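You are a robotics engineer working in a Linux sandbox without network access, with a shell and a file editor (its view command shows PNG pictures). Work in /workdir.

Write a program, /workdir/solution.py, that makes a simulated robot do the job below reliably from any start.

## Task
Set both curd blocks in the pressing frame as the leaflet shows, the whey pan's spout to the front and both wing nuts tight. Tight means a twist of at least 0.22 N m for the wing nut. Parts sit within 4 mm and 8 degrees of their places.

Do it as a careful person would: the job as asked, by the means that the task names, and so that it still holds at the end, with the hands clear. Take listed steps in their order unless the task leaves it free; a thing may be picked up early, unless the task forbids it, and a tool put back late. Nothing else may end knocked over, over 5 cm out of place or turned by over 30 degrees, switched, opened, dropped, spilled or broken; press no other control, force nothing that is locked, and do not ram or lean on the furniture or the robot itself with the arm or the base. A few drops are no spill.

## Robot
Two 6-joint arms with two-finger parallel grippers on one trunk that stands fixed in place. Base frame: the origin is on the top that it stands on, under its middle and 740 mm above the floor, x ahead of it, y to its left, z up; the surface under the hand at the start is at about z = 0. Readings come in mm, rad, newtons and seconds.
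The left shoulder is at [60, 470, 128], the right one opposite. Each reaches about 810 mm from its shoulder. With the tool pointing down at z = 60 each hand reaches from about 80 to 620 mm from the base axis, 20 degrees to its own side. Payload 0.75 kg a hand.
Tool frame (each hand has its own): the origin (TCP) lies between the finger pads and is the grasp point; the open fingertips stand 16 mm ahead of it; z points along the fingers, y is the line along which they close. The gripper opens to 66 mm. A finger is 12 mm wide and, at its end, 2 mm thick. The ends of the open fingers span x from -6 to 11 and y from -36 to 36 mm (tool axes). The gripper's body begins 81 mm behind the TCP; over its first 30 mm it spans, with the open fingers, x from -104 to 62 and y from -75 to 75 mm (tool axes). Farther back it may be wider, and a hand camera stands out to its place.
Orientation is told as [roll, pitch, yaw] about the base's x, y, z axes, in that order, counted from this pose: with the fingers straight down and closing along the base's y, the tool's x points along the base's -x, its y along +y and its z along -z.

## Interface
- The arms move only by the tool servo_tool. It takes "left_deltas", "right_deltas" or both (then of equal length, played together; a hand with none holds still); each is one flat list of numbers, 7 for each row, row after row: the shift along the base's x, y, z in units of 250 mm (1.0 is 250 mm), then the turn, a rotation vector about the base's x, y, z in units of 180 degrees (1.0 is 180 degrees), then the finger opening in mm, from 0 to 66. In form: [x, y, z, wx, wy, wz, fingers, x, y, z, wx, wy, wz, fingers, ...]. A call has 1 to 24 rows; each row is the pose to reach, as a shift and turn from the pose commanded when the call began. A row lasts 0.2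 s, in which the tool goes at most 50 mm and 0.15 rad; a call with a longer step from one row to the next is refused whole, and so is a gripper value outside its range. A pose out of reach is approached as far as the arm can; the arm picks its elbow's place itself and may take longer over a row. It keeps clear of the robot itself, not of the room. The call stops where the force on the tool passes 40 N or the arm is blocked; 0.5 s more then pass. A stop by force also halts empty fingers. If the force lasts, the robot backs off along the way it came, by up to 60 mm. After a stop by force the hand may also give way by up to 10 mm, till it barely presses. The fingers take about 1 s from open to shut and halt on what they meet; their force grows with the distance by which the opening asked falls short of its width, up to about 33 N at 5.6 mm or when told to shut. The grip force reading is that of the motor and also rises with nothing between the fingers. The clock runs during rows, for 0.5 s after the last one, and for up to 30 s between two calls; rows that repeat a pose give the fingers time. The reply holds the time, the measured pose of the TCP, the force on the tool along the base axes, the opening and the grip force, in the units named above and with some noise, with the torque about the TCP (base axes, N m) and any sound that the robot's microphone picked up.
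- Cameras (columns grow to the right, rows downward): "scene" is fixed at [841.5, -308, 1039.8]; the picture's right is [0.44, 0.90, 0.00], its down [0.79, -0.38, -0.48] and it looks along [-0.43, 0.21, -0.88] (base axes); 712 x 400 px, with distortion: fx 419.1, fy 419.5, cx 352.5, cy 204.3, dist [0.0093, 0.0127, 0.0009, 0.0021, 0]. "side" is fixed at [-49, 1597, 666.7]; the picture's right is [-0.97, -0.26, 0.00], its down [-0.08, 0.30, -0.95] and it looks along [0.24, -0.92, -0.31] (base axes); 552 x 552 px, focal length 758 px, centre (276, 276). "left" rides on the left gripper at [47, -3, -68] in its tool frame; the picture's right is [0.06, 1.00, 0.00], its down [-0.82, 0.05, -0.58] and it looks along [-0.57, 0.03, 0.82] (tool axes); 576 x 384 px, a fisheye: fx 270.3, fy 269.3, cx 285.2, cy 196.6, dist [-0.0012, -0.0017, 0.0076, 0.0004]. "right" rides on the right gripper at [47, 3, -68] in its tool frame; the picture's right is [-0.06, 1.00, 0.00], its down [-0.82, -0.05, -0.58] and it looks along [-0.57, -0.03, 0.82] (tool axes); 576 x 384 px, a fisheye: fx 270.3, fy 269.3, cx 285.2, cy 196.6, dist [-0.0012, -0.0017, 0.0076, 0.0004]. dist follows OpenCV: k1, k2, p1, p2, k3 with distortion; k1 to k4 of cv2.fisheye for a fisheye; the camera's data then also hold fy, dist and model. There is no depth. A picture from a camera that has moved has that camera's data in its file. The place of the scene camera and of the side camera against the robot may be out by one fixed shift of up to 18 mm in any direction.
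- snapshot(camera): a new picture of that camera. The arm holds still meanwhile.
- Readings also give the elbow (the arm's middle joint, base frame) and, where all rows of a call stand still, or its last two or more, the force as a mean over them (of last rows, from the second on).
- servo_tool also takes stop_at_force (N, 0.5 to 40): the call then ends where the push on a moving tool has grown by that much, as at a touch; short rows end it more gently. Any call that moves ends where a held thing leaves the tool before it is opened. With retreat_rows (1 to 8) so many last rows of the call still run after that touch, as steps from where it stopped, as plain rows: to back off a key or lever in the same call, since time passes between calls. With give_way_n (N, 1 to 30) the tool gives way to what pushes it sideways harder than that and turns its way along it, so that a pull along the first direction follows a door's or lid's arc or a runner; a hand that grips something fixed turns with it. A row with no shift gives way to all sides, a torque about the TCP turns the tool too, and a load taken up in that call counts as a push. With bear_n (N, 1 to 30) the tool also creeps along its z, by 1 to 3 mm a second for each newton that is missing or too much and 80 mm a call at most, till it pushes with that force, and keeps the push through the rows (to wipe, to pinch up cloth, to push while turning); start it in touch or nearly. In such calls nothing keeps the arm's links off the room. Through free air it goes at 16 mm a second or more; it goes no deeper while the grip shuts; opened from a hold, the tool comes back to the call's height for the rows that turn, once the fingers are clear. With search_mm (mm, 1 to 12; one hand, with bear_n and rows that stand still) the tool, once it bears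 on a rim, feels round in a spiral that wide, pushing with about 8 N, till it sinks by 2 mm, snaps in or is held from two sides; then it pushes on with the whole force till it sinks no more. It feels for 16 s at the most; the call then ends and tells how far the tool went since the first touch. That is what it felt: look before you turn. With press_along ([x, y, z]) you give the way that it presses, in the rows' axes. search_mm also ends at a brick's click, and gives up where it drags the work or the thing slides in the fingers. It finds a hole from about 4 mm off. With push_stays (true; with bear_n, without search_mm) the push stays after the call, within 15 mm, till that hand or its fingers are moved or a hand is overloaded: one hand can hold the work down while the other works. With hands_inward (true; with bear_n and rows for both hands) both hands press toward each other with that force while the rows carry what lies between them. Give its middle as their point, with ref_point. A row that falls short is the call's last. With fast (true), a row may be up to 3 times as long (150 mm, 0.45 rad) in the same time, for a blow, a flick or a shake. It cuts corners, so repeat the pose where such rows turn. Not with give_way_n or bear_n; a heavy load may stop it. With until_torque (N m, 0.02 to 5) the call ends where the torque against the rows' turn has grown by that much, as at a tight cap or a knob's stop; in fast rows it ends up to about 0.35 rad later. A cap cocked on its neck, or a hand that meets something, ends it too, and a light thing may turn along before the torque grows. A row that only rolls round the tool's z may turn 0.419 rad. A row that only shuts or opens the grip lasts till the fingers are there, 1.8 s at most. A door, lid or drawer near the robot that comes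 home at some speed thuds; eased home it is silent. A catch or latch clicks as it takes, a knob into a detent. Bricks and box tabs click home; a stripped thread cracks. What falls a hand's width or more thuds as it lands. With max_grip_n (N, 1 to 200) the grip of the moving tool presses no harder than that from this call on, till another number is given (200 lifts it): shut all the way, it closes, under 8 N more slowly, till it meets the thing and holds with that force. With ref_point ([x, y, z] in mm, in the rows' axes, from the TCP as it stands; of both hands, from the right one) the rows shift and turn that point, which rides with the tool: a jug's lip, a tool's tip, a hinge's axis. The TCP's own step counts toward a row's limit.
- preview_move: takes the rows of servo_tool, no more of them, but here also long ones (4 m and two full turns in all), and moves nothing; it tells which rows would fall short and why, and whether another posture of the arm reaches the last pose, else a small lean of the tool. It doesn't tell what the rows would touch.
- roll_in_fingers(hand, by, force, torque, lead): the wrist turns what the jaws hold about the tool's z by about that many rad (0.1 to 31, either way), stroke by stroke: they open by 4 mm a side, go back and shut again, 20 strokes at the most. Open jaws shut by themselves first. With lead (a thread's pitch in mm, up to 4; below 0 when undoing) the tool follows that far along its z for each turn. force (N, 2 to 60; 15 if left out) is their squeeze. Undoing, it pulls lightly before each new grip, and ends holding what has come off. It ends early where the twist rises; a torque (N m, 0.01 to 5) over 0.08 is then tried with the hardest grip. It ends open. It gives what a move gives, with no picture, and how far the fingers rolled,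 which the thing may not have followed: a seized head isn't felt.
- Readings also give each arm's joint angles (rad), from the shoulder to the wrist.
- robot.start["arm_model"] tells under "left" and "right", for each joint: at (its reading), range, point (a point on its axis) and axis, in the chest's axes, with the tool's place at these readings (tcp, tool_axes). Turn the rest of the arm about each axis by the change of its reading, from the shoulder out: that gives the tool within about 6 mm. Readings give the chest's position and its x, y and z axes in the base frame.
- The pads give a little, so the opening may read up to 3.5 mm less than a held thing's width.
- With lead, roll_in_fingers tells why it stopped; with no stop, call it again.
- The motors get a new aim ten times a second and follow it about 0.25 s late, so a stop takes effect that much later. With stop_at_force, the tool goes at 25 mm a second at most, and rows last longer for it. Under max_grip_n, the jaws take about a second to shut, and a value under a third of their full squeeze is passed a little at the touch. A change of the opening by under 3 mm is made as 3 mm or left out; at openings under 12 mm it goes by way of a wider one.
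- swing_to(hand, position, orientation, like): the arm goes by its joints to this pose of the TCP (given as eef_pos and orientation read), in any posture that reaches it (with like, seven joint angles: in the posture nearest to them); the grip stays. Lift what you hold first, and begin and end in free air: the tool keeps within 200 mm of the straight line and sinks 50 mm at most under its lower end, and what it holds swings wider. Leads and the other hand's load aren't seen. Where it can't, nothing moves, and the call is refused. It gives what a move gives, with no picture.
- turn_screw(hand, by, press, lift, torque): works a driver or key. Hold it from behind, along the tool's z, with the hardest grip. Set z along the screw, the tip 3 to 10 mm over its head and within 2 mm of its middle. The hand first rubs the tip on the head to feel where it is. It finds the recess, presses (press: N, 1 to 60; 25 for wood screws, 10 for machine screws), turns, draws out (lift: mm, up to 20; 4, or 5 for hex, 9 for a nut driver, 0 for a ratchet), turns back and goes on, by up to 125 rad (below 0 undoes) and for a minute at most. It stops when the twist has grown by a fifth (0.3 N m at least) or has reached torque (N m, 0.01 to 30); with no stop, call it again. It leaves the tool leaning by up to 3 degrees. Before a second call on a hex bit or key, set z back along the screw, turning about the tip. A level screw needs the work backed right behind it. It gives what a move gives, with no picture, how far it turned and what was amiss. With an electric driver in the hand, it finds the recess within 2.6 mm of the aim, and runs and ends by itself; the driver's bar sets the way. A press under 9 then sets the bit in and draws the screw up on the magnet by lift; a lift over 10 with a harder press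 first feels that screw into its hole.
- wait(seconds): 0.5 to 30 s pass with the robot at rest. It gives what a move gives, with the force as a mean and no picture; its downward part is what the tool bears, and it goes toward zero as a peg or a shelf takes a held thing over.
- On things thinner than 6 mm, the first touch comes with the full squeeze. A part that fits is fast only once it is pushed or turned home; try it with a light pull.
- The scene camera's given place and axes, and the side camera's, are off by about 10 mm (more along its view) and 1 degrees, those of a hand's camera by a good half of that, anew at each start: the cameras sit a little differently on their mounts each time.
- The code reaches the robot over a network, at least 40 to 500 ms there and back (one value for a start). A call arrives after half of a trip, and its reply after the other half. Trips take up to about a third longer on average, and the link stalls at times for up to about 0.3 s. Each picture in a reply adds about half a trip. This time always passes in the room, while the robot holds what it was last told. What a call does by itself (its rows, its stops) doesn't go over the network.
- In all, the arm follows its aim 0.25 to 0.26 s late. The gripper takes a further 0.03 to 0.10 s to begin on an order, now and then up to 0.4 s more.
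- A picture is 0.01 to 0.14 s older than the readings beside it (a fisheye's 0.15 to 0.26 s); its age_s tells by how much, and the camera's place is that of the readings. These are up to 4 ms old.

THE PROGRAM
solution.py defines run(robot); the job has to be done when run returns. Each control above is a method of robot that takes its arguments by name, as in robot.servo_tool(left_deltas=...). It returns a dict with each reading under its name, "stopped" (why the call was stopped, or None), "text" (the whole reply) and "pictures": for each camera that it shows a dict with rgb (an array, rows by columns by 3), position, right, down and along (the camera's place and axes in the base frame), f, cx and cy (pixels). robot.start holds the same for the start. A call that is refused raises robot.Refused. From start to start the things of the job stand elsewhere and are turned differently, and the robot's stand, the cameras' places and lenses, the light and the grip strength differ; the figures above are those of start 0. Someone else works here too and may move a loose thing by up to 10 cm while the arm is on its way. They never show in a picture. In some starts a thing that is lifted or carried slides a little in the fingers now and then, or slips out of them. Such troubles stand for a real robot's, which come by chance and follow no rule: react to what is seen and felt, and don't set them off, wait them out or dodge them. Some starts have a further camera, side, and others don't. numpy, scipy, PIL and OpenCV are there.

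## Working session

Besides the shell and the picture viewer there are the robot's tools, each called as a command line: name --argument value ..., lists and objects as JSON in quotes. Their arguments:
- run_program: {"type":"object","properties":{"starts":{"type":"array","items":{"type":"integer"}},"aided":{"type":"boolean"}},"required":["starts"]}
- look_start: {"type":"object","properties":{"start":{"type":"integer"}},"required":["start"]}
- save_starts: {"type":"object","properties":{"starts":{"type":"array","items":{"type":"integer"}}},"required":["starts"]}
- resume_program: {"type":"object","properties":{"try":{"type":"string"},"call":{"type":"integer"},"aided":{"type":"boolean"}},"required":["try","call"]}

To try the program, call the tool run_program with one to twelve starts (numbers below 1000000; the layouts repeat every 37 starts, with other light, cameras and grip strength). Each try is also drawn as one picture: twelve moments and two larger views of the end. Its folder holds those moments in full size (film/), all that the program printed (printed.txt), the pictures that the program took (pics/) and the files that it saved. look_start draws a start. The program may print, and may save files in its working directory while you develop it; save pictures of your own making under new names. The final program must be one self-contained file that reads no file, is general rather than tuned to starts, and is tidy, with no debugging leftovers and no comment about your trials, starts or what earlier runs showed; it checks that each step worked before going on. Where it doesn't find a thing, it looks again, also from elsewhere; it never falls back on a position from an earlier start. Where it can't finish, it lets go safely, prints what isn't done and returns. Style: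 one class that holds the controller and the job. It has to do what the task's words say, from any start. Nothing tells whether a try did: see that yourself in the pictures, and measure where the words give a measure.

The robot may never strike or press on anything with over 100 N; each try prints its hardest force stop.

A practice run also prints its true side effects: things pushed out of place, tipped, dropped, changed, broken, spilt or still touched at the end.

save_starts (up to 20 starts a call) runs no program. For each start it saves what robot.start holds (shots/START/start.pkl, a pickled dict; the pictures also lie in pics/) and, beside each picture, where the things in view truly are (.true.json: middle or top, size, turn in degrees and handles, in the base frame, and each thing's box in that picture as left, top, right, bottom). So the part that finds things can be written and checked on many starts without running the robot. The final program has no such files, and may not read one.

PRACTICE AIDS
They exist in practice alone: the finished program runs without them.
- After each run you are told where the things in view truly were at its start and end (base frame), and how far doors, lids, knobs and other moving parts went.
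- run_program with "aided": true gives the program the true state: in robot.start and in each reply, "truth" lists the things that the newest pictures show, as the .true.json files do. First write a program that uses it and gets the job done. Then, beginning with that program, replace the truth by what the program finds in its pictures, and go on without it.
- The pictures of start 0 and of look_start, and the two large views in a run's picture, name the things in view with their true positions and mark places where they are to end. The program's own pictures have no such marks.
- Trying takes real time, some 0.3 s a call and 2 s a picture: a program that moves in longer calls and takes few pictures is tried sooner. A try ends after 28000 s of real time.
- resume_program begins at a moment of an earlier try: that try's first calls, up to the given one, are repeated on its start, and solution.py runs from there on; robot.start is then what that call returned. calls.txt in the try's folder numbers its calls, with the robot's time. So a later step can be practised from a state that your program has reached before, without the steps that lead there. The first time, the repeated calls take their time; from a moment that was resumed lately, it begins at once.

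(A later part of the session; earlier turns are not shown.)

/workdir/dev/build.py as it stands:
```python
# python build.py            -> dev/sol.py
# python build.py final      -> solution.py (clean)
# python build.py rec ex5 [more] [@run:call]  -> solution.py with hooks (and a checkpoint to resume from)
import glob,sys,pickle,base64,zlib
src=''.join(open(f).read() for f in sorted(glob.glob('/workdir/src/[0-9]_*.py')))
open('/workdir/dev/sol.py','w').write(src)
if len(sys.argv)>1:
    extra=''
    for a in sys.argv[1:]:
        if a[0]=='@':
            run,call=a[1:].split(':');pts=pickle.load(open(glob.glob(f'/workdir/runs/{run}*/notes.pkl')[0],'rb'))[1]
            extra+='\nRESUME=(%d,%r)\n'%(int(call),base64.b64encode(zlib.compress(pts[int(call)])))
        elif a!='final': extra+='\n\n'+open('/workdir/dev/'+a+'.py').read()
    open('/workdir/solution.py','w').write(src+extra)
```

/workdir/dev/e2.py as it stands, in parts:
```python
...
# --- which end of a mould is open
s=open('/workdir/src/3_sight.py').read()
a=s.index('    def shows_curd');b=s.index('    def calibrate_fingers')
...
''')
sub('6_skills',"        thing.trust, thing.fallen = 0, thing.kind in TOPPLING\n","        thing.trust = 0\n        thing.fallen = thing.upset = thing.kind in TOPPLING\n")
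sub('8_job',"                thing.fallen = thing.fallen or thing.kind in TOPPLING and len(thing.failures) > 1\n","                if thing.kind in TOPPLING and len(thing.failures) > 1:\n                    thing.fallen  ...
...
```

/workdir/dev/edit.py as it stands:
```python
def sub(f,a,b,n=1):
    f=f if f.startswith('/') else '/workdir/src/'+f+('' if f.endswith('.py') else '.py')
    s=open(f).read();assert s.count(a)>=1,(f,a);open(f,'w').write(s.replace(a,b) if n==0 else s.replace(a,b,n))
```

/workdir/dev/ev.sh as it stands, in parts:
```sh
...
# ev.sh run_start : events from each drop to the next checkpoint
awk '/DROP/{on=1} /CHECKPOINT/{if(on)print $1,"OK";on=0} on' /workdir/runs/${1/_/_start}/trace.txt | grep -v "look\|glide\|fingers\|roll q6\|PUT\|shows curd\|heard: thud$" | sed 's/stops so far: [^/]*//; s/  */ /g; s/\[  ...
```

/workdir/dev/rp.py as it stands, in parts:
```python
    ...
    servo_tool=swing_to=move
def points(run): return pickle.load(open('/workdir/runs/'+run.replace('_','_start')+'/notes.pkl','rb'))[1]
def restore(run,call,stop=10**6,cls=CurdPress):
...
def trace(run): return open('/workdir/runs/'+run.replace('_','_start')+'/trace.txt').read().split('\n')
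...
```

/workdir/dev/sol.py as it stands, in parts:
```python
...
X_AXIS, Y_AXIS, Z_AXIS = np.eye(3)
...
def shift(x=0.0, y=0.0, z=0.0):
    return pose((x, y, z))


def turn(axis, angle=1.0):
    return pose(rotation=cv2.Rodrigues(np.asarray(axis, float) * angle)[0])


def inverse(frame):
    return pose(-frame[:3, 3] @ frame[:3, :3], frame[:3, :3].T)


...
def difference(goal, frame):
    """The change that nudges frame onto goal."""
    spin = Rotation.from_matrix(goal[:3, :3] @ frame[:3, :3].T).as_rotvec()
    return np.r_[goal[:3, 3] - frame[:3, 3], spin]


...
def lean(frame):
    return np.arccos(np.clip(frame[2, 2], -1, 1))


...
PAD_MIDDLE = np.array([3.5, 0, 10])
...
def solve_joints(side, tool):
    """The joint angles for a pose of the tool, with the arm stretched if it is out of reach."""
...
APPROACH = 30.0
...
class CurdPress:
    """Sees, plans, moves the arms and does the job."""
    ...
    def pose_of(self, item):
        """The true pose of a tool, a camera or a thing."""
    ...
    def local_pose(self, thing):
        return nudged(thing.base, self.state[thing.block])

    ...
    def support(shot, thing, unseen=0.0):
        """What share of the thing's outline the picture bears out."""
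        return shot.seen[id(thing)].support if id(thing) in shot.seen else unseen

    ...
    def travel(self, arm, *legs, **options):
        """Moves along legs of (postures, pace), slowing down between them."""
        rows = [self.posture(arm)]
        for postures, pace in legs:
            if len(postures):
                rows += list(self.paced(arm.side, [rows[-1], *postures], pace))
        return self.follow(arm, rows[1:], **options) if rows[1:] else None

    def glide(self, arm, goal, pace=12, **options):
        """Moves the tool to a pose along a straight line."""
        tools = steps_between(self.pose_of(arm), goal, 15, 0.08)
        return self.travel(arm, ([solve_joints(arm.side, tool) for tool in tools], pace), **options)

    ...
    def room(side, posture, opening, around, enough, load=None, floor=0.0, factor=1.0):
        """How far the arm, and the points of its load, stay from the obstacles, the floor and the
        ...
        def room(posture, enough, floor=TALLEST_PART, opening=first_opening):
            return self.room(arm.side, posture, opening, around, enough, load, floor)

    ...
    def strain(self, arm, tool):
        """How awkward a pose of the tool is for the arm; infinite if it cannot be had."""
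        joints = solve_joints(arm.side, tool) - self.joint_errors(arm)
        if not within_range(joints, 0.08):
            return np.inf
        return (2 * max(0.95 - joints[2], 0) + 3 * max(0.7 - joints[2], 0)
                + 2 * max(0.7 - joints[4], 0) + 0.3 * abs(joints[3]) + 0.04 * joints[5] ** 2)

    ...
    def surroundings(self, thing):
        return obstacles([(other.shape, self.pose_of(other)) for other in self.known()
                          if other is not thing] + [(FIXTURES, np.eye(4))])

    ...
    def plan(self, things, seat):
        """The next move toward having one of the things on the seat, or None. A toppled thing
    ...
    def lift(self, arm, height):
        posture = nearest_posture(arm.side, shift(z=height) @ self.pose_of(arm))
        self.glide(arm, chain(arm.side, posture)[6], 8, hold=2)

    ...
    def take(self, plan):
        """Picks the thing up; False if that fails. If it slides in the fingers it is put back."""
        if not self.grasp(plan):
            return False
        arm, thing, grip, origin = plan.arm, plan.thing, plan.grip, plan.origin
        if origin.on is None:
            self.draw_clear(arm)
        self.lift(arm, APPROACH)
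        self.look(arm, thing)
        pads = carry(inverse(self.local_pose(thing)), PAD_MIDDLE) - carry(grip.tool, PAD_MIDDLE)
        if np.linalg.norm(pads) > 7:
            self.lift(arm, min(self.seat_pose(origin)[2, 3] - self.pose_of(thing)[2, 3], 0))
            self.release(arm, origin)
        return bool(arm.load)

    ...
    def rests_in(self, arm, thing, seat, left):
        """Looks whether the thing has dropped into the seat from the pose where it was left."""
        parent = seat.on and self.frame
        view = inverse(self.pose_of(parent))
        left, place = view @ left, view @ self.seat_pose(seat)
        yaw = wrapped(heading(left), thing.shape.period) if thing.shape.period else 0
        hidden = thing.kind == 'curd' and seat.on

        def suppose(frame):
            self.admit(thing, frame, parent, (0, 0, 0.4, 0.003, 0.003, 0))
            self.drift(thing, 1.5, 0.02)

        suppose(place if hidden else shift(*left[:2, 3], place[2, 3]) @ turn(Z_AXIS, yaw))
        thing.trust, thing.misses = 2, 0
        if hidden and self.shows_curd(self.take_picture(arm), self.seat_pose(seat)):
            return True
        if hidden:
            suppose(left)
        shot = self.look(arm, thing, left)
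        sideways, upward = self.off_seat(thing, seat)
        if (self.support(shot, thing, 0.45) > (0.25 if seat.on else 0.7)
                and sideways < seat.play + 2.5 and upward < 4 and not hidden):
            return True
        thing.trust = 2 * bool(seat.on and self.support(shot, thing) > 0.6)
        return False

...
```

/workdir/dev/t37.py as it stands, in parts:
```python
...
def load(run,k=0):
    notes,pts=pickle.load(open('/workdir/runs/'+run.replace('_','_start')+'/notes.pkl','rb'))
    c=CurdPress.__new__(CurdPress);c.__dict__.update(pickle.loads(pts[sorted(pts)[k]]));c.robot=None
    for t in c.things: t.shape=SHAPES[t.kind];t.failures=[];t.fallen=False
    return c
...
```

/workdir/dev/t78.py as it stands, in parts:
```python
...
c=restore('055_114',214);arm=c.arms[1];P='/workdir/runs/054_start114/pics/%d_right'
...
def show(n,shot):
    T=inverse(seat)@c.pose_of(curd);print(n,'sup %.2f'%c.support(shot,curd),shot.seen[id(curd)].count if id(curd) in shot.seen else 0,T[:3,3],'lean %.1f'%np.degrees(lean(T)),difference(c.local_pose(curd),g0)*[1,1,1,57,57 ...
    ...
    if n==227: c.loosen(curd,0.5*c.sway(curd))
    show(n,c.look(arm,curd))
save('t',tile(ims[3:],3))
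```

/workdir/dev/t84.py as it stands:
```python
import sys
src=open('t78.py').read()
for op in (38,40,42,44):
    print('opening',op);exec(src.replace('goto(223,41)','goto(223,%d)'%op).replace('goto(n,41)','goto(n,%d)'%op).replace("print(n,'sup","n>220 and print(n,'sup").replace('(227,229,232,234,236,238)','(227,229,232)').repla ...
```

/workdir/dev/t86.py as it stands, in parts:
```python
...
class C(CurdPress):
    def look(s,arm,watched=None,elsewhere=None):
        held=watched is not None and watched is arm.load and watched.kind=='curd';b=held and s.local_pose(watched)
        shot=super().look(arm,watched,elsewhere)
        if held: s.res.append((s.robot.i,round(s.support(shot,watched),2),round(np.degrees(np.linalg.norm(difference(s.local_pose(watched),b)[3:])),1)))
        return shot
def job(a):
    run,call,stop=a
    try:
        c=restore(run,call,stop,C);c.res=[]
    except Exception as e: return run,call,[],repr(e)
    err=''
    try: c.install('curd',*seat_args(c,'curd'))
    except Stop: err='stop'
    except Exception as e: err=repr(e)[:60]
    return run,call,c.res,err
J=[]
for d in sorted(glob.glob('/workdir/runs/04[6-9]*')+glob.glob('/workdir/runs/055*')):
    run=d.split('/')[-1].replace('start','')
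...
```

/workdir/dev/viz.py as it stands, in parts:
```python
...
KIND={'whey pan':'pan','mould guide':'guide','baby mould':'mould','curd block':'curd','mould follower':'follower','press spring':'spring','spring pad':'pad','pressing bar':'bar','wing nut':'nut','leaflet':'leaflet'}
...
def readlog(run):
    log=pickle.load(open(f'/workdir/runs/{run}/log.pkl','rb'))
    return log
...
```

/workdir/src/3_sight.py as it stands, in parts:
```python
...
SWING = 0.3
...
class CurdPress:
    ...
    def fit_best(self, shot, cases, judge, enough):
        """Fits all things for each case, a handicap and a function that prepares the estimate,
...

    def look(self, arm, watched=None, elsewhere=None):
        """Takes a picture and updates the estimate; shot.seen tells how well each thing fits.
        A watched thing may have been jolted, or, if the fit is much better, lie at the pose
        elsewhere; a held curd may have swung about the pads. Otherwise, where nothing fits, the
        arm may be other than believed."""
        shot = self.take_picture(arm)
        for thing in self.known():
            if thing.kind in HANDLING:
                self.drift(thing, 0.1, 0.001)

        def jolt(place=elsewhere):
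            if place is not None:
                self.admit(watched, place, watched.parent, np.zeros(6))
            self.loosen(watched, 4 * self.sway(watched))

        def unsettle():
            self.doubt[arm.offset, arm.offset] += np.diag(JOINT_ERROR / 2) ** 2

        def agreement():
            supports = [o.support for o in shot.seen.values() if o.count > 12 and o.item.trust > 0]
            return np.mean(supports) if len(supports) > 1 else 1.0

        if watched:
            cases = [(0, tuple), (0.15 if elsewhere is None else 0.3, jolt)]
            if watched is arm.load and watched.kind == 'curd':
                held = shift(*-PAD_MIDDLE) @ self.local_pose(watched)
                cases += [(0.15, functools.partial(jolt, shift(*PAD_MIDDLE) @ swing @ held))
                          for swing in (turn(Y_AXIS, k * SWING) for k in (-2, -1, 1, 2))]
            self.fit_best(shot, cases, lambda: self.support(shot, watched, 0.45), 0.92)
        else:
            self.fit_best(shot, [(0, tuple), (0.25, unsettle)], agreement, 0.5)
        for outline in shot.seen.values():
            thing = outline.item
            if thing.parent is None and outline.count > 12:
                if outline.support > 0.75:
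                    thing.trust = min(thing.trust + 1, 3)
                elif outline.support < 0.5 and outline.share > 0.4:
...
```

```bash
cd /workdir/dev; cat up3.py; python - <<'E'
from edit import sub
sub('/workdir/dev/t86.py',"c.res=[]","c.res=[];[vars(t).setdefault(k,v) for t in c.things for k,v in (('misses',0),('upset',False),('votes',0),('tight',False))]")
sub('/workdir/dev/t86.py',"glob.glob('/workdir/runs/04[6-9]*')+glob.glob('/workdir/runs/055*')","glob.glob('/workdir/runs/04[4-6]*')")
sub('/workdir/dev/t86.py',"round(s.support(shot,watched),2),round(np.degrees(np.linalg.norm(difference(s.local_pose(watched),b)[3:])),1)","round(float(s.support(shot,watched)),2),round(float(np.degrees(np.linalg.norm(difference(s.local_pose(watched),b)[3:]))),1)")
sub('/workdir/dev/t86.py',"Pool(4)","Pool(2)")
E
time OMP_NUM_THREADS=1 python t86.py | cut -c1-220
```

```text
def upgrade(c):
    for t in c.things: t.failures=[]
20 167
045_77 189 [(198, 0.63, 20.5)] KeyError('left') [0.63]
045_81 236 [(256, 0.32, 17.2)] stop [0.98, 0.98, 1.0, 0.98, 0.99, 0.32]
046_1 169 [(187, 0.27, 17.2), (192, 0.98, 17.9), (205, 0.32, 34.4)] stop [0.96, 0.01, 0.02, 0.02, 0.27, 0.98, 0.87, 0.89, 0.99, 1.0, 0.32]
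046_1 205 [(227, 0.32, 34.4)] stop [1.0, 0.97, 0.95, 0.98, 0.95, 0.96, 0.32]
046_14 153 [(174, 0.23, 34.4)] stop [0.99, 0.99, 0.99, 0.98, 0.94, 0.23]
046_20 394 [(412, 0.25, 34.4), (414, 0.89, 34.7), (419, 0.62, 20.8), (421, 0.54, 8.4), (423, 0.45, 28.9), (425, 0.63, 30.5), (427, 0.63, 14.5), (429, 0.62, 12.9), (433, 0.66, 17.2)] Stuck('there is no place to put the cu
046_24 149 [(164, 0.18, 17.2), (172, 1.0, 10.0), (185, 0.38, 17.2)] stop [1.0, 0.0, 0.18, 0.09, 0.05, 1.0, 0.98, 0.96, 0.96, 0.96, 0.38]
046_28 346 [(362, 0.34, 17.2), (366, 1.0, 16.5), (370, 0.17, 34.4), (374, 0.34, 17.2), (376, 0.98, 38.2), (395, 0.45, 41.9)] stop [0.98, 0.06, 0.02, 0.34, 1.0, 0.17, 0.1, 0.34, 0.98, 0.89, 0.98, 0.99, 0.97, 0.96, 0.97, 0
046_28 395 [(417, 0.37, 34.4)] stop [0.97, 0.96, 0.98, 0.96, 1.0, 0.37]
046_3 355 [(368, 0.56, 21.4)] KeyError('left') [0.56]
046_5 253 [(268, 0.27, 17.2), (275, 0.95, 8.6), (290, 0.39, 17.2)] stop [0.98, 0.04, 0.27, 0.4, 0.95, 0.99, 0.95, 0.85, 0.85, 0.78, 0.39]
046_8 308 [(350, 0.23, 34.4)] stop [1.0, 1.0, 1.0, 1.0, 1.0, 0.98, 0.98, 0.95, 0.95, 0.93, 0.23]
046_8 350 [(368, 0.22, 17.2)] stop [0.99, 0.02, 0.06, 0.22, 0.38, 1.0, 0.93, 0.94, 0.94, 0.85, 0.44]
real	1m20.565s
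user	2m28.947s
sys	0m1.420s
```

```bash
cd /workdir/dev; cp ../tmp/src_v10/3_sight.py /tmp/s10.py; python - <<'E'
from edit import sub
sub('3_sight','''    def look(self, arm, watched=None, elsewhere=None):''','''    def look(self, arm, watched=None, elsewhere=()):''')
sub('3_sight','''        A watched thing may have been jolted, or, if the fit is much better, lie at the pose
        elsewhere; a held curd may have swung about the pads. Otherwise, where nothing fits, the
        arm may be other than believed."""
''','''        A watched thing may have been jolted, or, if the fit is much better, lie at one of the
        poses elsewhere. Otherwise, where nothing fits, the arm may be other than believed."""
''')
sub('3_sight','def jolt(place=elsewhere):','def jolt(place=None):')
s=open('/workdir/src/3_sight.py').read();a=s.index("            cases = [(0, tuple), (0.15 if");b=s.index("            self.fit_best(shot, cases, lambda")
sub('3_sight',s[a:b],'''            cases = [(0.3, functools.partial(jolt, place)) for place in elsewhere]
            cases = [(0, tuple)] + (cases or [(0.15, jolt)])
''')
sub('6_skills','shot = self.look(arm, thing, left)','shot = self.look(arm, thing, [left])')
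sub('6_skills','''            self.look(arm, thing)
            swung =''','''            held = shift(*-PAD_MIDDLE) @ self.local_pose(thing)
            self.look(arm, thing, [shift(*PAD_MIDDLE) @ turn(Y_AXIS, steps * SWING) @ held
                                   for steps in (0, -1, 1, -2, 2) if thing.kind == 'curd'])
            swung =''')
sub('/workdir/dev/ex5.py','elsewhere=None','elsewhere=()')
sub('/workdir/dev/t86.py','elsewhere=None','elsewhere=()')
sub('/workdir/dev/t78.py','''    show(n,c.look(arm,curd))
save''','''    held=shift(*-PAD_MIDDLE)@c.local_pose(curd);show(n,c.look(arm,curd,[shift(*PAD_MIDDLE)@turn(Y_AXIS,k*SWING)@held for k in (0,-1,1,-2,2) if n==227]))
save''')
E
python build.py; diff /tmp/s10.py ../src/3_sight.py; sed -i 's/(38,40,42,44)/(42,43,44,45)/' t84.py; python t84.py; cat ex16.py ex17.py | head -70
```

```text
20a21,23
> # A thing that has swung farther than this in the fingers is put down and taken anew.
> SWING = 0.3
> 
413c416
<     def look(self, arm, watched=None, elsewhere=None):
---
>     def look(self, arm, watched=None, elsewhere=()):
415,416c418,419
<         A watched thing may have been jolted, or, if the fit is much better, lie at the pose
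<         elsewhere. Otherwise, where nothing fits, the arm may be other than believed."""
---
>         A watched thing may have been jolted, or, if the fit is much better, lie at one of the
>         poses elsewhere. Otherwise, where nothing fits, the arm may be other than believed."""
422,424c425,427
<         def jolt():
<             if elsewhere is not None:
<                 self.admit(watched, elsewhere, watched.parent, np.zeros(6))
---
>         def jolt(place=None):
>             if place is not None:
>                 self.admit(watched, place, watched.parent, np.zeros(6))
435c438,439
<             cases = [(0, tuple), (0.15 if elsewhere is None else 0.3, jolt)]
---
>             cases = [(0.3, functools.partial(jolt, place)) for place in elsewhere]
>             cases = [(0, tuple)] + (cases or [(0.15, jolt)])
opening 42
223 sup 1.00 72 [163.14 -59.52   2.64] lean 1.1 
227 sup 0.98 116 [ 18.74  -2.27 178.06] lean 29.1 [20.6   0.29  7.07 -0.15 29.85 -0.04]
229 sup 0.93 118 [15.79  0.71 86.76] lean 25.8 [20.66  0.26  6.95 -0.09 29.82 -0.02]
232 sup 0.92 117 [14.09  0.37 75.5 ] lean 24.2 [20.67  0.28  6.91 -0.12 29.77 -0.03]
opening 43
223 sup 0.97 73 [163.28 -59.37   2.39] lean 0.8 
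227 sup 1.00 113 [ 18.95  -2.05 177.62] lean 29.8 [20.51 -0.03  7.28 -0.02 30.27 -0.01]
229 sup 0.96 116 [15.99  0.93 86.22] lean 26.5 [20.56 -0.05  7.18  0.01 30.23  0.  ]
232 sup 0.96 116 [14.27  0.58 75.  ] lean 24.9 [20.58 -0.03  7.11 -0.   30.18 -0.  ]
opening 44
223 sup 1.00 73 [163.87 -59.05   1.9 ] lean 0.8 
227 sup 0.98 115 [ 19.17  -1.84 177.15] lean 30.4 [20.27 -0.74  7.11  0.85 30.13  0.22]
229 sup 0.94 121 [16.14  1.13 85.65] lean 27.1 [20.32 -0.74  7.07  0.87 30.09  0.22]
232 sup 0.95 117 [14.44  0.78 74.42] lean 25.5 [20.33 -0.74  7.04  0.88 30.06  0.22]
opening 45
223 sup 1.00 73 [164.34 -58.81   1.41] lean 1.5 
227 sup 0.98 113 [ 19.34  -1.65 176.74] lean 31.0 [20.12 -1.35  6.93  1.51 30.2   0.37]
229 sup 0.95 118 [16.3   1.32 85.2 ] lean 27.7 [20.16 -1.36  6.92  1.52 30.17  0.37]
232 sup 0.99 118 [14.6   0.97 73.95] lean 26.1 [20.17 -1.37  6.91  1.57 30.13  0.38]
# drops parts on their way, as a test of the recoveries
DROP_P=0.6
class Dev(Dev):
    armed=False
    def put(s,plan):
        t=plan.thing
        if not hasattr(s,'rng'): s.rng=np.random.default_rng(int(abs(s.pose_of(s.frame)[:2,3]).sum()*1e3)%99991)
        if not hasattr(t,'drawn'):
            t.drawn=True;s.armed=s.rng.random()<DROP_P*(0.4 if t.kind in('pan','guide','bar') else 1)
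        return super().put(plan)
    def command(s,arm,aims,opening,**k):
        if not(s.armed and arm.load and opening==0 and len(aims)>8): return super().command(arm,aims,opening,**k)
        s.armed=False;V=inverse(s.pose_of(s.frame));ok=[]
        for i,a in enumerate(aims[:-3]):
            x,y,z=carry(V,aims[min(i+1,len(aims)-1)][:3,3])
            if max(abs(x)-60,abs(y)-135)<30 and i>3: break
            ok.append(i)
        i=ok[int(s.rng.integers(min(3,len(ok)-1),len(ok)))]
        j=max(i-18,0)
        if j: super().command(arm,aims[:j],opening,**k)
        rows=[np.r_[difference(a,arm.aim)/ROW_UNITS,0 if j+n<i else min(arm.opening+14,66)] for n,a in enumerate(aims[j:i+4])]
        s.take_readings(s.robot.servo_tool(**{arm.side+'_deltas':np.concatenate(rows).tolist()}));arm.aim=aims[j:i+4][-1];arm.fingers=min(arm.opening,66)
        say(s.n(),'DROP',arm.load.kind,s.pose_of(arm.load)[:3,3]);raise Slipped
    def shading(s,shot,frame,a,b):
        r=super().shading(shot,frame,a,b)
        if a[0]>0: say('  ',s.n(),'mouth end',a[1],'lean %.0f'%np.degrees(lean(frame)),'%.2f'%r)
        return r
# lays the bar close behind the frame first
class Dev(Dev):
    def assemble(s):
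        rng=np.random.default_rng(int(abs(s.pose_of(s.frame)[:2,3]).sum()*1e3)%99991);bar=[t for t in s.things if t.kind=='bar'][0]
        for _ in range(30):
            place=s.pose_of(s.frame)@shift(78+rng.uniform(9,17),rng.uniform(-70,70))
            if clearance(carry(place,SKINS['bar']),s.surroundings(bar),8)<7: continue
            plan=s.plan_move(bar,s.pose_of(bar),Record(on=None,place=place,rims=[0],drop=0,play=3,threaded=False),8)
            if plan and s.move(plan): say(s.n(),'BAR LAID',(inverse(s.pose_of(s.frame))@s.pose_of(bar))[:3,3]);break
        super().assemble()
```

```bash
cd /workdir/dev; cat > ex19.py <<'E'
# swings each curd once in the fingers, as a test of the recovery
class Dev(Dev):
    def put(s,plan):
        t,arm=plan.thing,plan.arm
        if not hasattr(s,'rng'): s.rng=np.random.default_rng(int(abs(s.pose_of(s.frame)[:2,3]).sum()*1e3)%99991)
        if t.kind=='curd' and plan.seat.on and not hasattr(t,'swung') and lean(s.pose_of(t))<.1:
            t.swung=True;up=s.pose_of(arm);down=shift(z=-s.pose_of(t)[2,3]-1.5)@up;around=s.surroundings(t)
            for a in s.rng.permutation([-1,1])*s.rng.uniform(.3,.7):
                tools=[down@shift(*PAD_MIDDLE)@turn(Y_AXIS,a*k/6)@shift(*-PAD_MIDDLE) for k in range(7)]
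                if all(s.strain(arm,x)<5 and s.room(arm.side,solve_joints(arm.side,x),50,around,6)>=6 for x in tools):
                    s.glide(arm,down,6,hold=2,touching=True);s.travel(arm,([solve_joints(arm.side,x) for x in tools],4),hold=2,touching=True)
                    s.lift(arm,APPROACH);s.glide(arm,up,6,hold=2);say(s.n(),'DROP swing %.0f'%np.degrees(a));break
        return super().put(plan)
E
python build.py rec ex5 ex19
```

```text
(no output)
```

run_program --starts '[3,77,114,117,97,127,128,129]' --aided true

```text
start 3: the program ran to its end; ended at 1790 s after 805 calls; force stops 0; side effects: none; picture: runs/056_start3/film.png
truly, at the start (base frame, mm): whey pan middle [296.0, 330.0, 9.0], turned -88.0 degrees; mould guide middle [420.0, 353.0, 15.0], turned -96.0 degrees; baby mould middle [577.0, -303.0, 33.0], turned -125.0 degrees; curd block middle [534.0, -45.0, 23.0], turned -97.0 degrees; mould follower middle [143.0, 17.0, 18.0], turned 113.0 degrees; press spring middle [292.0, -40.0, 20.0], turned -175.0 degrees; spring pad middle [67.0, 299.0, 9.0], turned -68.0 degrees; baby mould middle [343.0, -185.0, 33.0], turned 179.0 degrees; curd block middle [449.0, -275.0, 23.0], turned -110.0 degrees; mould follower middle [173.0, -307.0, 18.0], turned 145.0 degrees; press spring middle [381.0, -384.0, 20.0], turned 165.0 degrees; spring pad middle [355.0, 585.0, 9.0], turned -72.0 degrees; pressing bar middle [527.0, 242.0, 9.0], turned -99.0 degrees; wing nut middle [204.0, -138.0, 13.0], turned -117.0 degrees; wing nut middle [269.0, -171.0, 13.0], turned -114.0 degrees
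truly, at the end (base frame, mm): whey pan middle [353.0, 61.0, 29.0], turned -90.0 degrees; mould guide middle [371.0, 61.0, 39.0], turned -90.0 degrees; baby mould middle [370.0, 108.0, 57.0], turned -108.0 degrees; curd block middle [369.0, 12.0, 51.0], turned -159.0 degrees; mould follower middle [370.0, 108.0, 92.0], turned 145.0 degrees; press spring middle [371.0, 108.0, 106.0], turned -41.0 degrees; spring pad middle [370.0, 11.0, 127.0], turned 85.0 degrees; baby mould middle [370.0, 12.0, 57.0], turned -56.0 degrees; curd block middle [369.0, 107.0, 51.0], turned -50.0 degrees; mould follower middle [370.0, 12.0, 92.0], turned -78.0 degrees; press spring middle [370.0, 12.0, 106.0], turned 62.0 degrees; spring pad middle [371.0, 108.0, 127.0], turned -131.0 degrees; pressing bar middle [370.0, 59.0, 146.0], turned -90.0 degrees; wing nut middle [370.0, -48.0, 167.0], turned -30.0 degrees; wing nut middle [370.0, 168.0, 167.0], turned 100.0 degrees
calls 805 cpu 83 15 2

start 77: the program ran to its end; ended at 1474 s after 734 calls; force stops 0; side effects: none; picture: runs/056_start77/film.png
truly, at the start (base frame, mm): whey pan middle [296.0, 330.0, 9.0], turned -88.0 degrees; mould guide middle [420.0, 353.0, 15.0], turned -96.0 degrees; baby mould middle [577.0, -303.0, 33.0], turned -125.0 degrees; curd block middle [534.0, -45.0, 23.0], turned -97.0 degrees; mould follower middle [143.0, 17.0, 18.0], turned 113.0 degrees; press spring middle [292.0, -40.0, 20.0], turned -175.0 degrees; spring pad middle [67.0, 299.0, 9.0], turned -68.0 degrees; baby mould middle [343.0, -185.0, 33.0], turned 179.0 degrees; curd block middle [449.0, -275.0, 23.0], turned -110.0 degrees; mould follower middle [173.0, -307.0, 18.0], turned 145.0 degrees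; press spring middle [381.0, -384.0, 20.0], turned 165.0 degrees; spring pad middle [355.0, 585.0, 9.0], turned -72.0 degrees; pressing bar middle [527.0, 242.0, 9.0], turned -99.0 degrees; wing nut middle [204.0, -138.0, 13.0], turned -117.0 degrees; wing nut middle [269.0, -171.0, 13.0], turned -114.0 degrees
truly, at the end (base frame, mm): whey pan middle [353.0, 60.0, 29.0], turned -90.0 degrees; mould guide middle [370.0, 60.0, 39.0], turned -91.0 degrees; baby mould middle [371.0, 108.0, 57.0], turned -112.0 degrees; curd block middle [369.0, 12.0, 51.0], turned -158.0 degrees; mould follower middle [371.0, 107.0, 92.0], turned 145.0 degrees; press spring middle [370.0, 108.0, 106.0], turned -40.0 degrees; spring pad middle [371.0, 11.0, 127.0], turned 98.0 degrees; baby mould middle [370.0, 12.0, 57.0], turned -59.0 degrees; curd block middle [370.0, 109.0, 51.0], turned -38.0 degrees; mould follower middle [370.0, 12.0, 92.0], turned -78.0 degrees; press spring middle [371.0, 12.0, 106.0], turned 76.0 degrees; spring pad middle [370.0, 107.0, 127.0], turned -131.0 degrees; pressing bar middle [371.0, 59.0, 146.0], turned -90.0 degrees; wing nut middle [370.0, -48.0, 167.0], turned 16.0 degrees; wing nut middle [370.0, 168.0, 167.0], turned 86.0 degrees
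calls 734 cpu 75 15 2

start 114: the program ran to its end; ended at 1325 s after 700 calls; force stops 0; side effects: none; picture: runs/056_start114/film.png
truly, at the start (base frame, mm): whey pan middle [296.0, 330.0, 9.0], turned -88.0 degrees; mould guide middle [420.0, 353.0, 15.0], turned -96.0 degrees; baby mould middle [577.0, -303.0, 33.0], turned -125.0 degrees; curd block middle [534.0, -45.0, 23.0], turned -97.0 degrees; mould follower middle [143.0, 17.0, 18.0], turned 113.0 degrees; press spring middle [292.0, -40.0, 20.0], turned -175.0 degrees; spring pad middle [67.0, 299.0, 9.0], turned -68.0 degrees; baby mould middle [343.0, -185.0, 33.0], turned 179.0 degrees; curd block middle [449.0, -275.0, 23.0], turned -110.0 degrees; mould follower middle [173.0, -307.0, 18.0], turned 145.0 degrees; press spring middle [381.0, -384.0, 20.0], turned 165.0 degrees; spring pad middle [355.0, 585.0, 9.0], turned -72.0 degrees; pressing bar middle [527.0, 242.0, 9.0], turned -99.0 degrees; wing nut middle [204.0, -138.0, 13.0], turned -117.0 degrees; wing nut middle [269.0, -171.0, 13.0], turned -114.0 degrees
truly, at the end (base frame, mm): whey pan middle [353.0, 61.0, 29.0], turned -90.0 degrees; mould guide middle [370.0, 60.0, 39.0], turned -90.0 degrees; baby mould middle [370.0, 108.0, 57.0], turned -109.0 degrees; curd block middle [371.0, 107.0, 51.0], turned -88.0 degrees; mould follower middle [370.0, 108.0, 92.0], turned 144.0 degrees; press spring middle [370.0, 107.0, 106.0], turned -41.0 degrees; spring pad middle [370.0, 12.0, 127.0], turned 99.0 degrees; baby mould middle [370.0, 12.0, 57.0], turned -59.0 degrees; curd block middle [369.0, 13.0, 51.0], turned -71.0 degrees; mould follower middle [370.0, 11.0, 92.0], turned -4.0 degrees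; press spring middle [370.0, 11.0, 106.0], turned 76.0 degrees; pressing bar middle [371.0, 60.0, 146.0], turned -90.0 degrees; wing nut middle [370.0, -48.0, 167.0], turned -30.0 degrees; wing nut middle [370.0, 168.0, 167.0], turned 99.0 degrees
calls 700 cpu 77 15 2

start 117: the program ran to its end; ended at 1505 s after 788 calls; force stops 0; side effects: none; picture: runs/056_start117/film.png
truly, at the start (base frame, mm): whey pan middle [263.0, 233.0, 9.0], turned -103.0 degrees; mould guide middle [492.0, -102.0, 15.0], turned 63.0 degrees; baby mould middle [343.0, -263.0, 33.0], turned 11.0 degrees; curd block middle [452.0, -251.0, 23.0], turned -64.0 degrees; mould follower middle [560.0, -339.0, 18.0], turned 105.0 degrees; press spring middle [223.0, -127.0, 20.0], turned 146.0 degrees; spring pad middle [264.0, 79.0, 9.0], turned 82.0 degrees; baby mould middle [428.0, -447.0, 33.0], turned -87.0 degrees; curd block middle [451.0, -346.0, 23.0], turned 161.0 degrees; mould follower middle [245.0, -432.0, 18.0], turned -161.0 degrees; press spring middle [669.0, -325.0, 20.0], turned 118.0 degrees; spring pad middle [530.0, 241.0, 9.0], turned 95.0 degrees; pressing bar middle [361.0, 435.0, 9.0], turned -1.0 degrees; wing nut middle [161.0, -134.0, 13.0], turned -128.0 degrees; wing nut middle [143.0, -302.0, 13.0], turned -70.0 degrees
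truly, at the end (base frame, mm): whey pan middle [354.0, -40.0, 29.0], turned -90.0 degrees; mould guide middle [371.0, -40.0, 39.0], turned 90.0 degrees; baby mould middle [371.0, -88.0, 57.0], turned 31.0 degrees; curd block middle [370.0, -89.0, 51.0], turned -12.0 degrees; mould follower middle [371.0, 8.0, 92.0], turned 149.0 degrees; press spring middle [371.0, 8.0, 106.0], turned 146.0 degrees; spring pad middle [371.0, 8.0, 127.0], turned 83.0 degrees; baby mould middle [371.0, 8.0, 57.0], turned -28.0 degrees; curd block middle [370.0, 9.0, 51.0], turned 114.0 degrees; mould follower middle [370.0, -87.0, 92.0], turned -130.0 degrees; press spring middle [370.0, -86.0, 106.0], turned 91.0 degrees; spring pad middle [370.0, -86.0, 127.0], turned 96.0 degrees; pressing bar middle [369.0, -40.0, 146.0], turned 90.0 degrees; wing nut middle [370.0, -148.0, 167.0], turned 9.0 degrees; wing nut middle [370.0, 68.0, 167.0], turned 92.0 degrees
calls 788 cpu 71 15 2

start 97: the program ran to its end; ended at 1397 s after 721 calls; force stops 0; side effects: none; picture: runs/056_start97/film.png
truly, at the start (base frame, mm): whey pan middle [286.0, 217.0, 9.0], turned -90.0 degrees; mould guide middle [405.0, 245.0, 15.0], turned -88.0 degrees; baby mould middle [488.0, -236.0, 33.0], turned -167.0 degrees; curd block middle [370.0, -256.0, 23.0], turned -47.0 degrees; mould follower middle [238.0, -545.0, 18.0], turned -179.0 degrees; press spring middle [122.0, -235.0, 20.0], turned -8.0 degrees; spring pad middle [234.0, 355.0, 9.0], turned 73.0 degrees; baby mould middle [476.0, -106.0, 33.0], turned 152.0 degrees; curd block middle [345.0, -390.0, 23.0], turned 87.0 degrees; mould follower middle [553.0, -350.0, 18.0], turned 70.0 degrees; press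 spring middle [591.0, -420.0, 20.0], turned 23.0 degrees; spring pad middle [185.0, 193.0, 9.0], turned -105.0 degrees; pressing bar middle [511.0, 144.0, 9.0], turned -89.0 degrees; wing nut middle [207.0, -137.0, 13.0], turned -67.0 degrees; wing nut middle [234.0, -333.0, 13.0], turned -72.0 degrees
truly, at the end (base frame, mm): whey pan middle [353.0, -40.0, 29.0], turned -89.0 degrees; mould guide middle [370.0, -40.0, 39.0], turned 91.0 degrees; baby mould middle [371.0, 8.0, 57.0], turned -135.0 degrees; curd block middle [371.0, 6.0, 51.0], turned -20.0 degrees; mould follower middle [371.0, -88.0, 92.0], turned -105.0 degrees; press spring middle [371.0, -88.0, 106.0], turned -22.0 degrees; spring pad middle [371.0, -87.0, 127.0], turned -107.0 degrees; baby mould middle [371.0, -88.0, 57.0], turned 45.0 degrees; curd block middle [369.0, -88.0, 51.0], turned -176.0 degrees; mould follower middle [370.0, 9.0, 92.0], turned 114.0 degrees; press spring middle [371.0, 9.0, 106.0], turned 83.0 degrees; spring pad middle [370.0, 10.0, 127.0], turned -119.0 degrees; pressing bar middle [370.0, -40.0, 146.0], turned -90.0 degrees; wing nut middle [370.0, -148.0, 167.0], turned 10.0 degrees; wing nut middle [370.0, 68.0, 167.0], turned 78.0 degrees
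calls 721 cpu 67 15 2

start 127: the program ran to its end; ended at 1443 s after 809 calls; force stops 0; side effects: none; picture: runs/056_start127/film.png
truly, at the start (base frame, mm): whey pan middle [303.0, 229.0, 9.0], turned -90.0 degrees; mould guide middle [416.0, 201.0, 15.0], turned -91.0 degrees; baby mould middle [542.0, -331.0, 33.0], turned 48.0 degrees; curd block middle [496.0, -223.0, 23.0], turned -61.0 degrees; mould follower middle [456.0, -10.0, 18.0], turned 133.0 degrees; press spring middle [199.0, -448.0, 20.0], turned 119.0 degrees; spring pad middle [135.0, 225.0, 9.0], turned 33.0 degrees; baby mould middle [441.0, -365.0, 33.0], turned 11.0 degrees; curd block middle [359.0, -382.0, 23.0], turned -108.0 degrees; mould follower middle [301.0, -207.0, 18.0], turned 90.0 degrees; press spring middle [272.0, -408.0, 20.0], turned 152.0 degrees; spring pad middle [167.0, -48.0, 9.0], turned 44.0 degrees; pressing bar middle [511.0, 210.0, 9.0], turned -86.0 degrees; wing nut middle [181.0, -246.0, 13.0], turned -65.0 degrees; wing nut middle [259.0, -314.0, 13.0], turned -58.0 degrees
truly, at the end (base frame, mm): whey pan middle [353.0, -41.0, 29.0], turned -89.0 degrees; mould guide middle [371.0, -41.0, 39.0], turned 90.0 degrees; baby mould middle [370.0, 7.0, 57.0], turned 95.0 degrees; curd block middle [372.0, 7.0, 51.0], turned 110.0 degrees; mould follower middle [370.0, -88.0, 92.0], turned 178.0 degrees; press spring middle [370.0, -88.0, 106.0], turned -150.0 degrees; spring pad middle [370.0, -88.0, 127.0], turned -121.0 degrees; baby mould middle [370.0, -89.0, 57.0], turned 37.0 degrees; curd block middle [371.0, -88.0, 51.0], turned -42.0 degrees; mould follower middle [371.0, 8.0, 92.0], turned 75.0 degrees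; press spring middle [369.0, 8.0, 106.0], turned -160.0 degrees; spring pad middle [369.0, 9.0, 127.0], turned 60.0 degrees; pressing bar middle [370.0, -39.0, 146.0], turned -90.0 degrees; wing nut middle [370.0, -148.0, 167.0], turned 9.0 degrees; wing nut middle [370.0, 68.0, 167.0], turned 91.0 degrees
calls 809 cpu 83 15 2

start 128: the program ran to its end; ended at 1471 s after 830 calls; force stops 0; side effects: none; picture: runs/056_start128/film.png
truly, at the start (base frame, mm): whey pan middle [265.0, 364.0, 9.0], turned -94.0 degrees; mould guide middle [500.0, -25.0, 15.0], turned -70.0 degrees; baby mould middle [493.0, -177.0, 33.0], turned -135.0 degrees; curd block middle [336.0, -171.0, 23.0], turned 179.0 degrees; mould follower middle [134.0, 13.0, 18.0], turned -93.0 degrees; press spring middle [263.0, -204.0, 20.0], turned 80.0 degrees; spring pad middle [297.0, 207.0, 9.0], turned 99.0 degrees; baby mould middle [402.0, -354.0, 33.0], turned -152.0 degrees; curd block middle [310.0, -263.0, 23.0], turned -96.0 degrees; mould follower middle [175.0, -283.0, 18.0], turned -144.0 degrees; press spring middle [522.0, -270.0, 20.0], turned 123.0 degrees; spring pad middle [403.0, 218.0, 9.0], turned -78.0 degrees; pressing bar middle [628.0, 389.0, 9.0], turned -105.0 degrees; wing nut middle [267.0, -46.0, 13.0], turned -96.0 degrees; wing nut middle [179.0, -135.0, 13.0], turned -69.0 degrees
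truly, at the end (base frame, mm): whey pan middle [352.0, 60.0, 29.0], turned -90.0 degrees; mould guide middle [370.0, 60.0, 39.0], turned 90.0 degrees; baby mould middle [370.0, 108.0, 57.0], turned -135.0 degrees; curd block middle [369.0, 11.0, 51.0], turned -176.0 degrees; mould follower middle [371.0, 108.0, 92.0], turned -92.0 degrees; press spring middle [370.0, 12.0, 106.0], turned -54.0 degrees; spring pad middle [370.0, 108.0, 127.0], turned -111.0 degrees; baby mould middle [370.0, 12.0, 57.0], turned -1.0 degrees; curd block middle [371.0, 107.0, 51.0], turned -44.0 degrees; mould follower middle [370.0, 12.0, 92.0], turned 66.0 degrees; press spring middle [371.0, 108.0, 106.0], turned 63.0 degrees; spring pad middle [371.0, 12.0, 127.0], turned -108.0 degrees; pressing bar middle [370.0, 61.0, 146.0], turned 90.0 degrees; wing nut middle [370.0, 168.0, 167.0], turned 100.0 degrees; wing nut middle [370.0, -48.0, 167.0], turned 17.0 degrees
calls 830 cpu 80 15 2

start 129: the program ran to its end; ended at 1382 s after 771 calls; force stops 0; side effects: none; picture: runs/056_start129/film.png
truly, at the start (base frame, mm): whey pan middle [260.0, 265.0, 9.0], turned -86.0 degrees; mould guide middle [381.0, 335.0, 15.0], turned -91.0 degrees; baby mould middle [410.0, -83.0, 33.0], turned -4.0 degrees; curd block middle [276.0, -247.0, 23.0], turned -100.0 degrees; mould follower middle [469.0, 4.0, 18.0], turned 19.0 degrees; press spring middle [242.0, -429.0, 20.0], turned 69.0 degrees; spring pad middle [184.0, 59.0, 9.0], turned 37.0 degrees; baby mould middle [353.0, -410.0, 33.0], turned -100.0 degrees; curd block middle [358.0, -219.0, 23.0], turned -82.0 degrees; mould follower middle [154.0, -40.0, 18.0], turned -164.0 degrees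; press spring middle [273.0, -177.0, 20.0], turned -42.0 degrees; spring pad middle [68.0, 138.0, 9.0], turned 90.0 degrees; pressing bar middle [464.0, 210.0, 9.0], turned -94.0 degrees; wing nut middle [190.0, -178.0, 13.0], turned -87.0 degrees; wing nut middle [96.0, -209.0, 13.0], turned -58.0 degrees; leaflet middle [639.0, 29.0, 133.0], turned -90.0 degrees
truly, at the end (base frame, mm): whey pan middle [303.0, 10.0, 29.0], turned -90.0 degrees; mould guide middle [319.0, 10.0, 39.0], turned -90.0 degrees; baby mould middle [320.0, -38.0, 57.0], turned -4.0 degrees; curd block middle [320.0, 58.0, 51.0], turned 117.0 degrees; mould follower middle [320.0, -37.0, 92.0], turned 5.0 degrees; press spring middle [319.0, 58.0, 106.0], turned 40.0 degrees; spring pad middle [320.0, 59.0, 127.0], turned 52.0 degrees; baby mould middle [320.0, 58.0, 57.0], turned -55.0 degrees; curd block middle [320.0, -38.0, 51.0], turned -62.0 degrees; mould follower middle [320.0, 57.0, 92.0], turned -148.0 degrees; press spring middle [319.0, -37.0, 106.0], turned -1.0 degrees; spring pad middle [318.0, -36.0, 127.0], turned 151.0 degrees; pressing bar middle [320.0, 10.0, 146.0], turned -90.0 degrees; wing nut middle [320.0, -98.0, 167.0], turned 18.0 degrees; wing nut middle [320.0, 118.0, 167.0], turned 89.0 degrees
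calls 771 cpu 71 15 2
```

```bash
cd /workdir/dev; python build.py final; for s in 3 77 114 117 97 127 128 129; do echo == $s; awk '/DROP/{on=1;k=0} /CHECKPOINT/{on=0} on' ../runs/056_start$s/trace.txt | awk '/DROP/{print;k=1;next} /look/&&k==1{print;k=0;next} /TAKE|failed|LOST|not seated|held up|refound|TEXT/{print}' | sed 's/stops so far: [^/]*//; s/  */ /g; s/\[ /[/g; s/ \]/]/g; s/|.*//; s/rel \[[^]]*\]//; s/inhand \[[^]]*\]//' | grep -v 'TEXT *$' | cut -c1-75 | tr '\n' ';'; echo; done
```

```text
== 3
194 DROP swing -30; 196 look l curd sup 0.98  lean 21.9 yaw -45.0  [-0.6 -22.8 -0.] ;196 put failed curd;207 TAKE curd left tilt 8 cost 1.4 lean 0 to 0 [229.9 0.6 -0.1];
== 77

== 114
174 DROP swing 21; 176 look r curd sup 0.98  lean 33.5 yaw 60.3  [0.8 20.9 -0.2] ;176 put failed curd;187 TAKE curd left tilt 8 cost 1.5 lean 0 to 0 [229.9 -0.2 0.];
== 117
155 DROP swing 40; 157 look r curd sup 0.93  lean 37.5 yaw 59.7  [-0.5 37.5 0.3] ;157 put failed curd;169 TAKE curd right tilt 16 cost 1.6 lean 0 to 0 [460.4 -346.5 -0.1];184 DROP swing 40; 186 look r curd sup 0.96  lean 35.1 yaw 59.9  [-0.2 35.9 -0.] ;186 put failed curd;198 TAKE curd left tilt 8 cost 1.7 lean 0 to 0 [171.1 119.2 -0.];
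== 97
159 DROP swing 37; 162 look r curd sup 0.86  lean 35.8 yaw 59.9  [-0.4 35.2 0.] ;162 put failed curd;174 TAKE curd right tilt 16 cost 1.6 lean 0 to 0 [369.3 -257.2 0.];
== 127
162 DROP swing 23; 164 look r curd sup 1.00  lean 28.5 yaw 59.8  [0.2 28.4 -0.3] ;164 put failed curd;177 TAKE curd left tilt 8 cost 1.6 lean 0 to 0 [201.3 59.9 0.1];217 DROP swing -23; 220 look r curd sup 0.90  lean 19.9 yaw 45.2  [-1.1 -21.1 0.] ;220 put failed curd;231 TAKE curd right tilt 8 cost 1.7 lean 0 to 0 [199.7 58.7 -0.1];
== 128

== 129
135 DROP swing 27;136 TEXT heard: thud / stopped in row 14 (right hand): the held thing left ;136 LOST curd [379. -154.9 125.1]; 140 look r curd sup 0.02  lean 0.2 yaw -0.7 ;142 refound curd [378.8 -155. 0.] -> [364.8 -230.2 0.] lean 0;142 refound bar [463.6 215.9 0.] -> [464.6 214.5 0.] lean 0;142 TAKE curd right tilt 16 cost 2.0 lean 0 to 0 [280. -243.4 0.];154 DROP swing 37; 157 look r curd sup 0.94  lean 38.0 yaw 59.7  [0.5 37.2 -0.2] ;157 put failed curd;171 TAKE curd left tilt 0 cost 1.0 lean 0 to 0 [171.1 180. -0.2];175 refound curd [170.6 180. -0.2] -> [199.3 250.2 -0.] lean 0;175 take failed curd;175 TAKE curd left tilt 8 cost 1.4 lean 0 to 0 [199.3 250.2 -0.];
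```

```bash
cd /workdir/dev; cat > t87.py <<'E'
from rp import *
import collections
np.set_printoptions(precision=1,suppress=True,linewidth=200,sign=' ')
for run in sys.argv[1:]:
    log=readlog(run.replace('_','_start'));notes,pts=pickle.load(open('/workdir/runs/'+run.replace('_','_start')+'/notes.pkl','rb'))
    c=pickle.loads(pts[max(pts)]);C=CurdPress.__new__(CurdPress);C.__dict__.update(c);c0=C.pose_of(C.frame)[:2,3];c0=np.array([220,-90])+50*np.round((c0-(220,-90))/50)
    print('==',run)
    cps=[(int(l.split()[0]),l.split()[-1]) for l in trace(run) if 'CHECKPOINT' in l];last={}
    hist=collections.defaultdict(list)
    for (a,tag),(b,_) in zip(cps,cps[1:]):
        for i in range(a,b+1):
            for t in log[i][2].get('truth',()):
                k=KIND.get(t['name']);p=np.array(t['centre'])-(*c0,0)
                if k in('mould','curd','follower','spring','pad') and abs(p[0])<10 and abs(abs(p[1])-48)<10 and p[2]<dict(mould=59,curd=56,follower=95,spring=110,pad=132)[k]: last[k,np.sign(p[1])]=p[:2]-(0,48*np.sign(p[1]))
        S=CurdPress.__new__(CurdPress);S.__dict__.update(pickle.loads(pts[b]));V=inverse(S.pose_of(S.frame))
        for t in S.installed:
            p=(V@S.pose_of(t))[:2,3];key=t.kind,np.sign(p[1])
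            if key in last and t.kind!='curd' and (not hist[key] or np.linalg.norm(last[key]-hist[key][-1][1])>.6 or _=='end'): hist[key].append((tag,last[key],p-(0,48*key[1])))
    for key,h in hist.items():
        if np.linalg.norm(h[-1][1])>1.1: print(key[0][:4],int(key[1]),' | '.join('%s %s est%s'%(t[:4],a,b) for t,a,b in h))
E
python t87.py 056_3 056_77 056_114 056_117 056_97 056_127 056_128 056_129
```

```text
== 056_3
== 056_77
foll 1 foll [ 1.  0.] est[ 1.2 -0.2] | spri [ 1. -1.] est[ 1.2 -0.4] | tigh [ 1. -1.] est[ 1.1 -0.6]
pad -1 pad [ 1. -1.] est[ 0.6 -0.8] | tigh [ 1. -1.] est[ 0.8 -1.1]
== 056_114
== 056_117
spri -1 spri [ 0.  0.] est[-0.8  0.4] | pad [ 0.  2.] est[-0.7  1.9] | tigh [ 0.  2.] est[ 0.2  1.3]
pad -1 pad [ 0.  2.] est[-0.5  2.7] | tigh [ 0.  2.] est[-0.   2.3]
== 056_97
spri 1 spri [ 1.  0.] est[ 0.5 -0.2] | pad [ 1.  1.] est[ 0.4  1.1] | tigh [ 1.  1.] est[ 1.2  0.2]
pad 1 pad [ 0.  2.] est[-0.1  1.9] | tigh [ 0.  2.] est[ 0.   1.6]
pad -1 pad [ 1.  1.] est[ 0.5  0.7] | tigh [ 1.  1.] est[ 0.8  0.7]
== 056_127
pad 1 pad [-1.  1.] est[-1.2  0.6] | tigh [-1.  1.] est[-0.8  0.7]
== 056_128
== 056_129
spri -1 spri [ 0.  0.] est[-0.5 -0.2] | pad [-1.  1.] est[-1.   1.2] | tigh [-1.  1.] est[-0.5  2. ]
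pad -1 pad [-2.  2.] est[-2.   1.9] | tigh [-2.  2.] est[-1.5  1.4]
```

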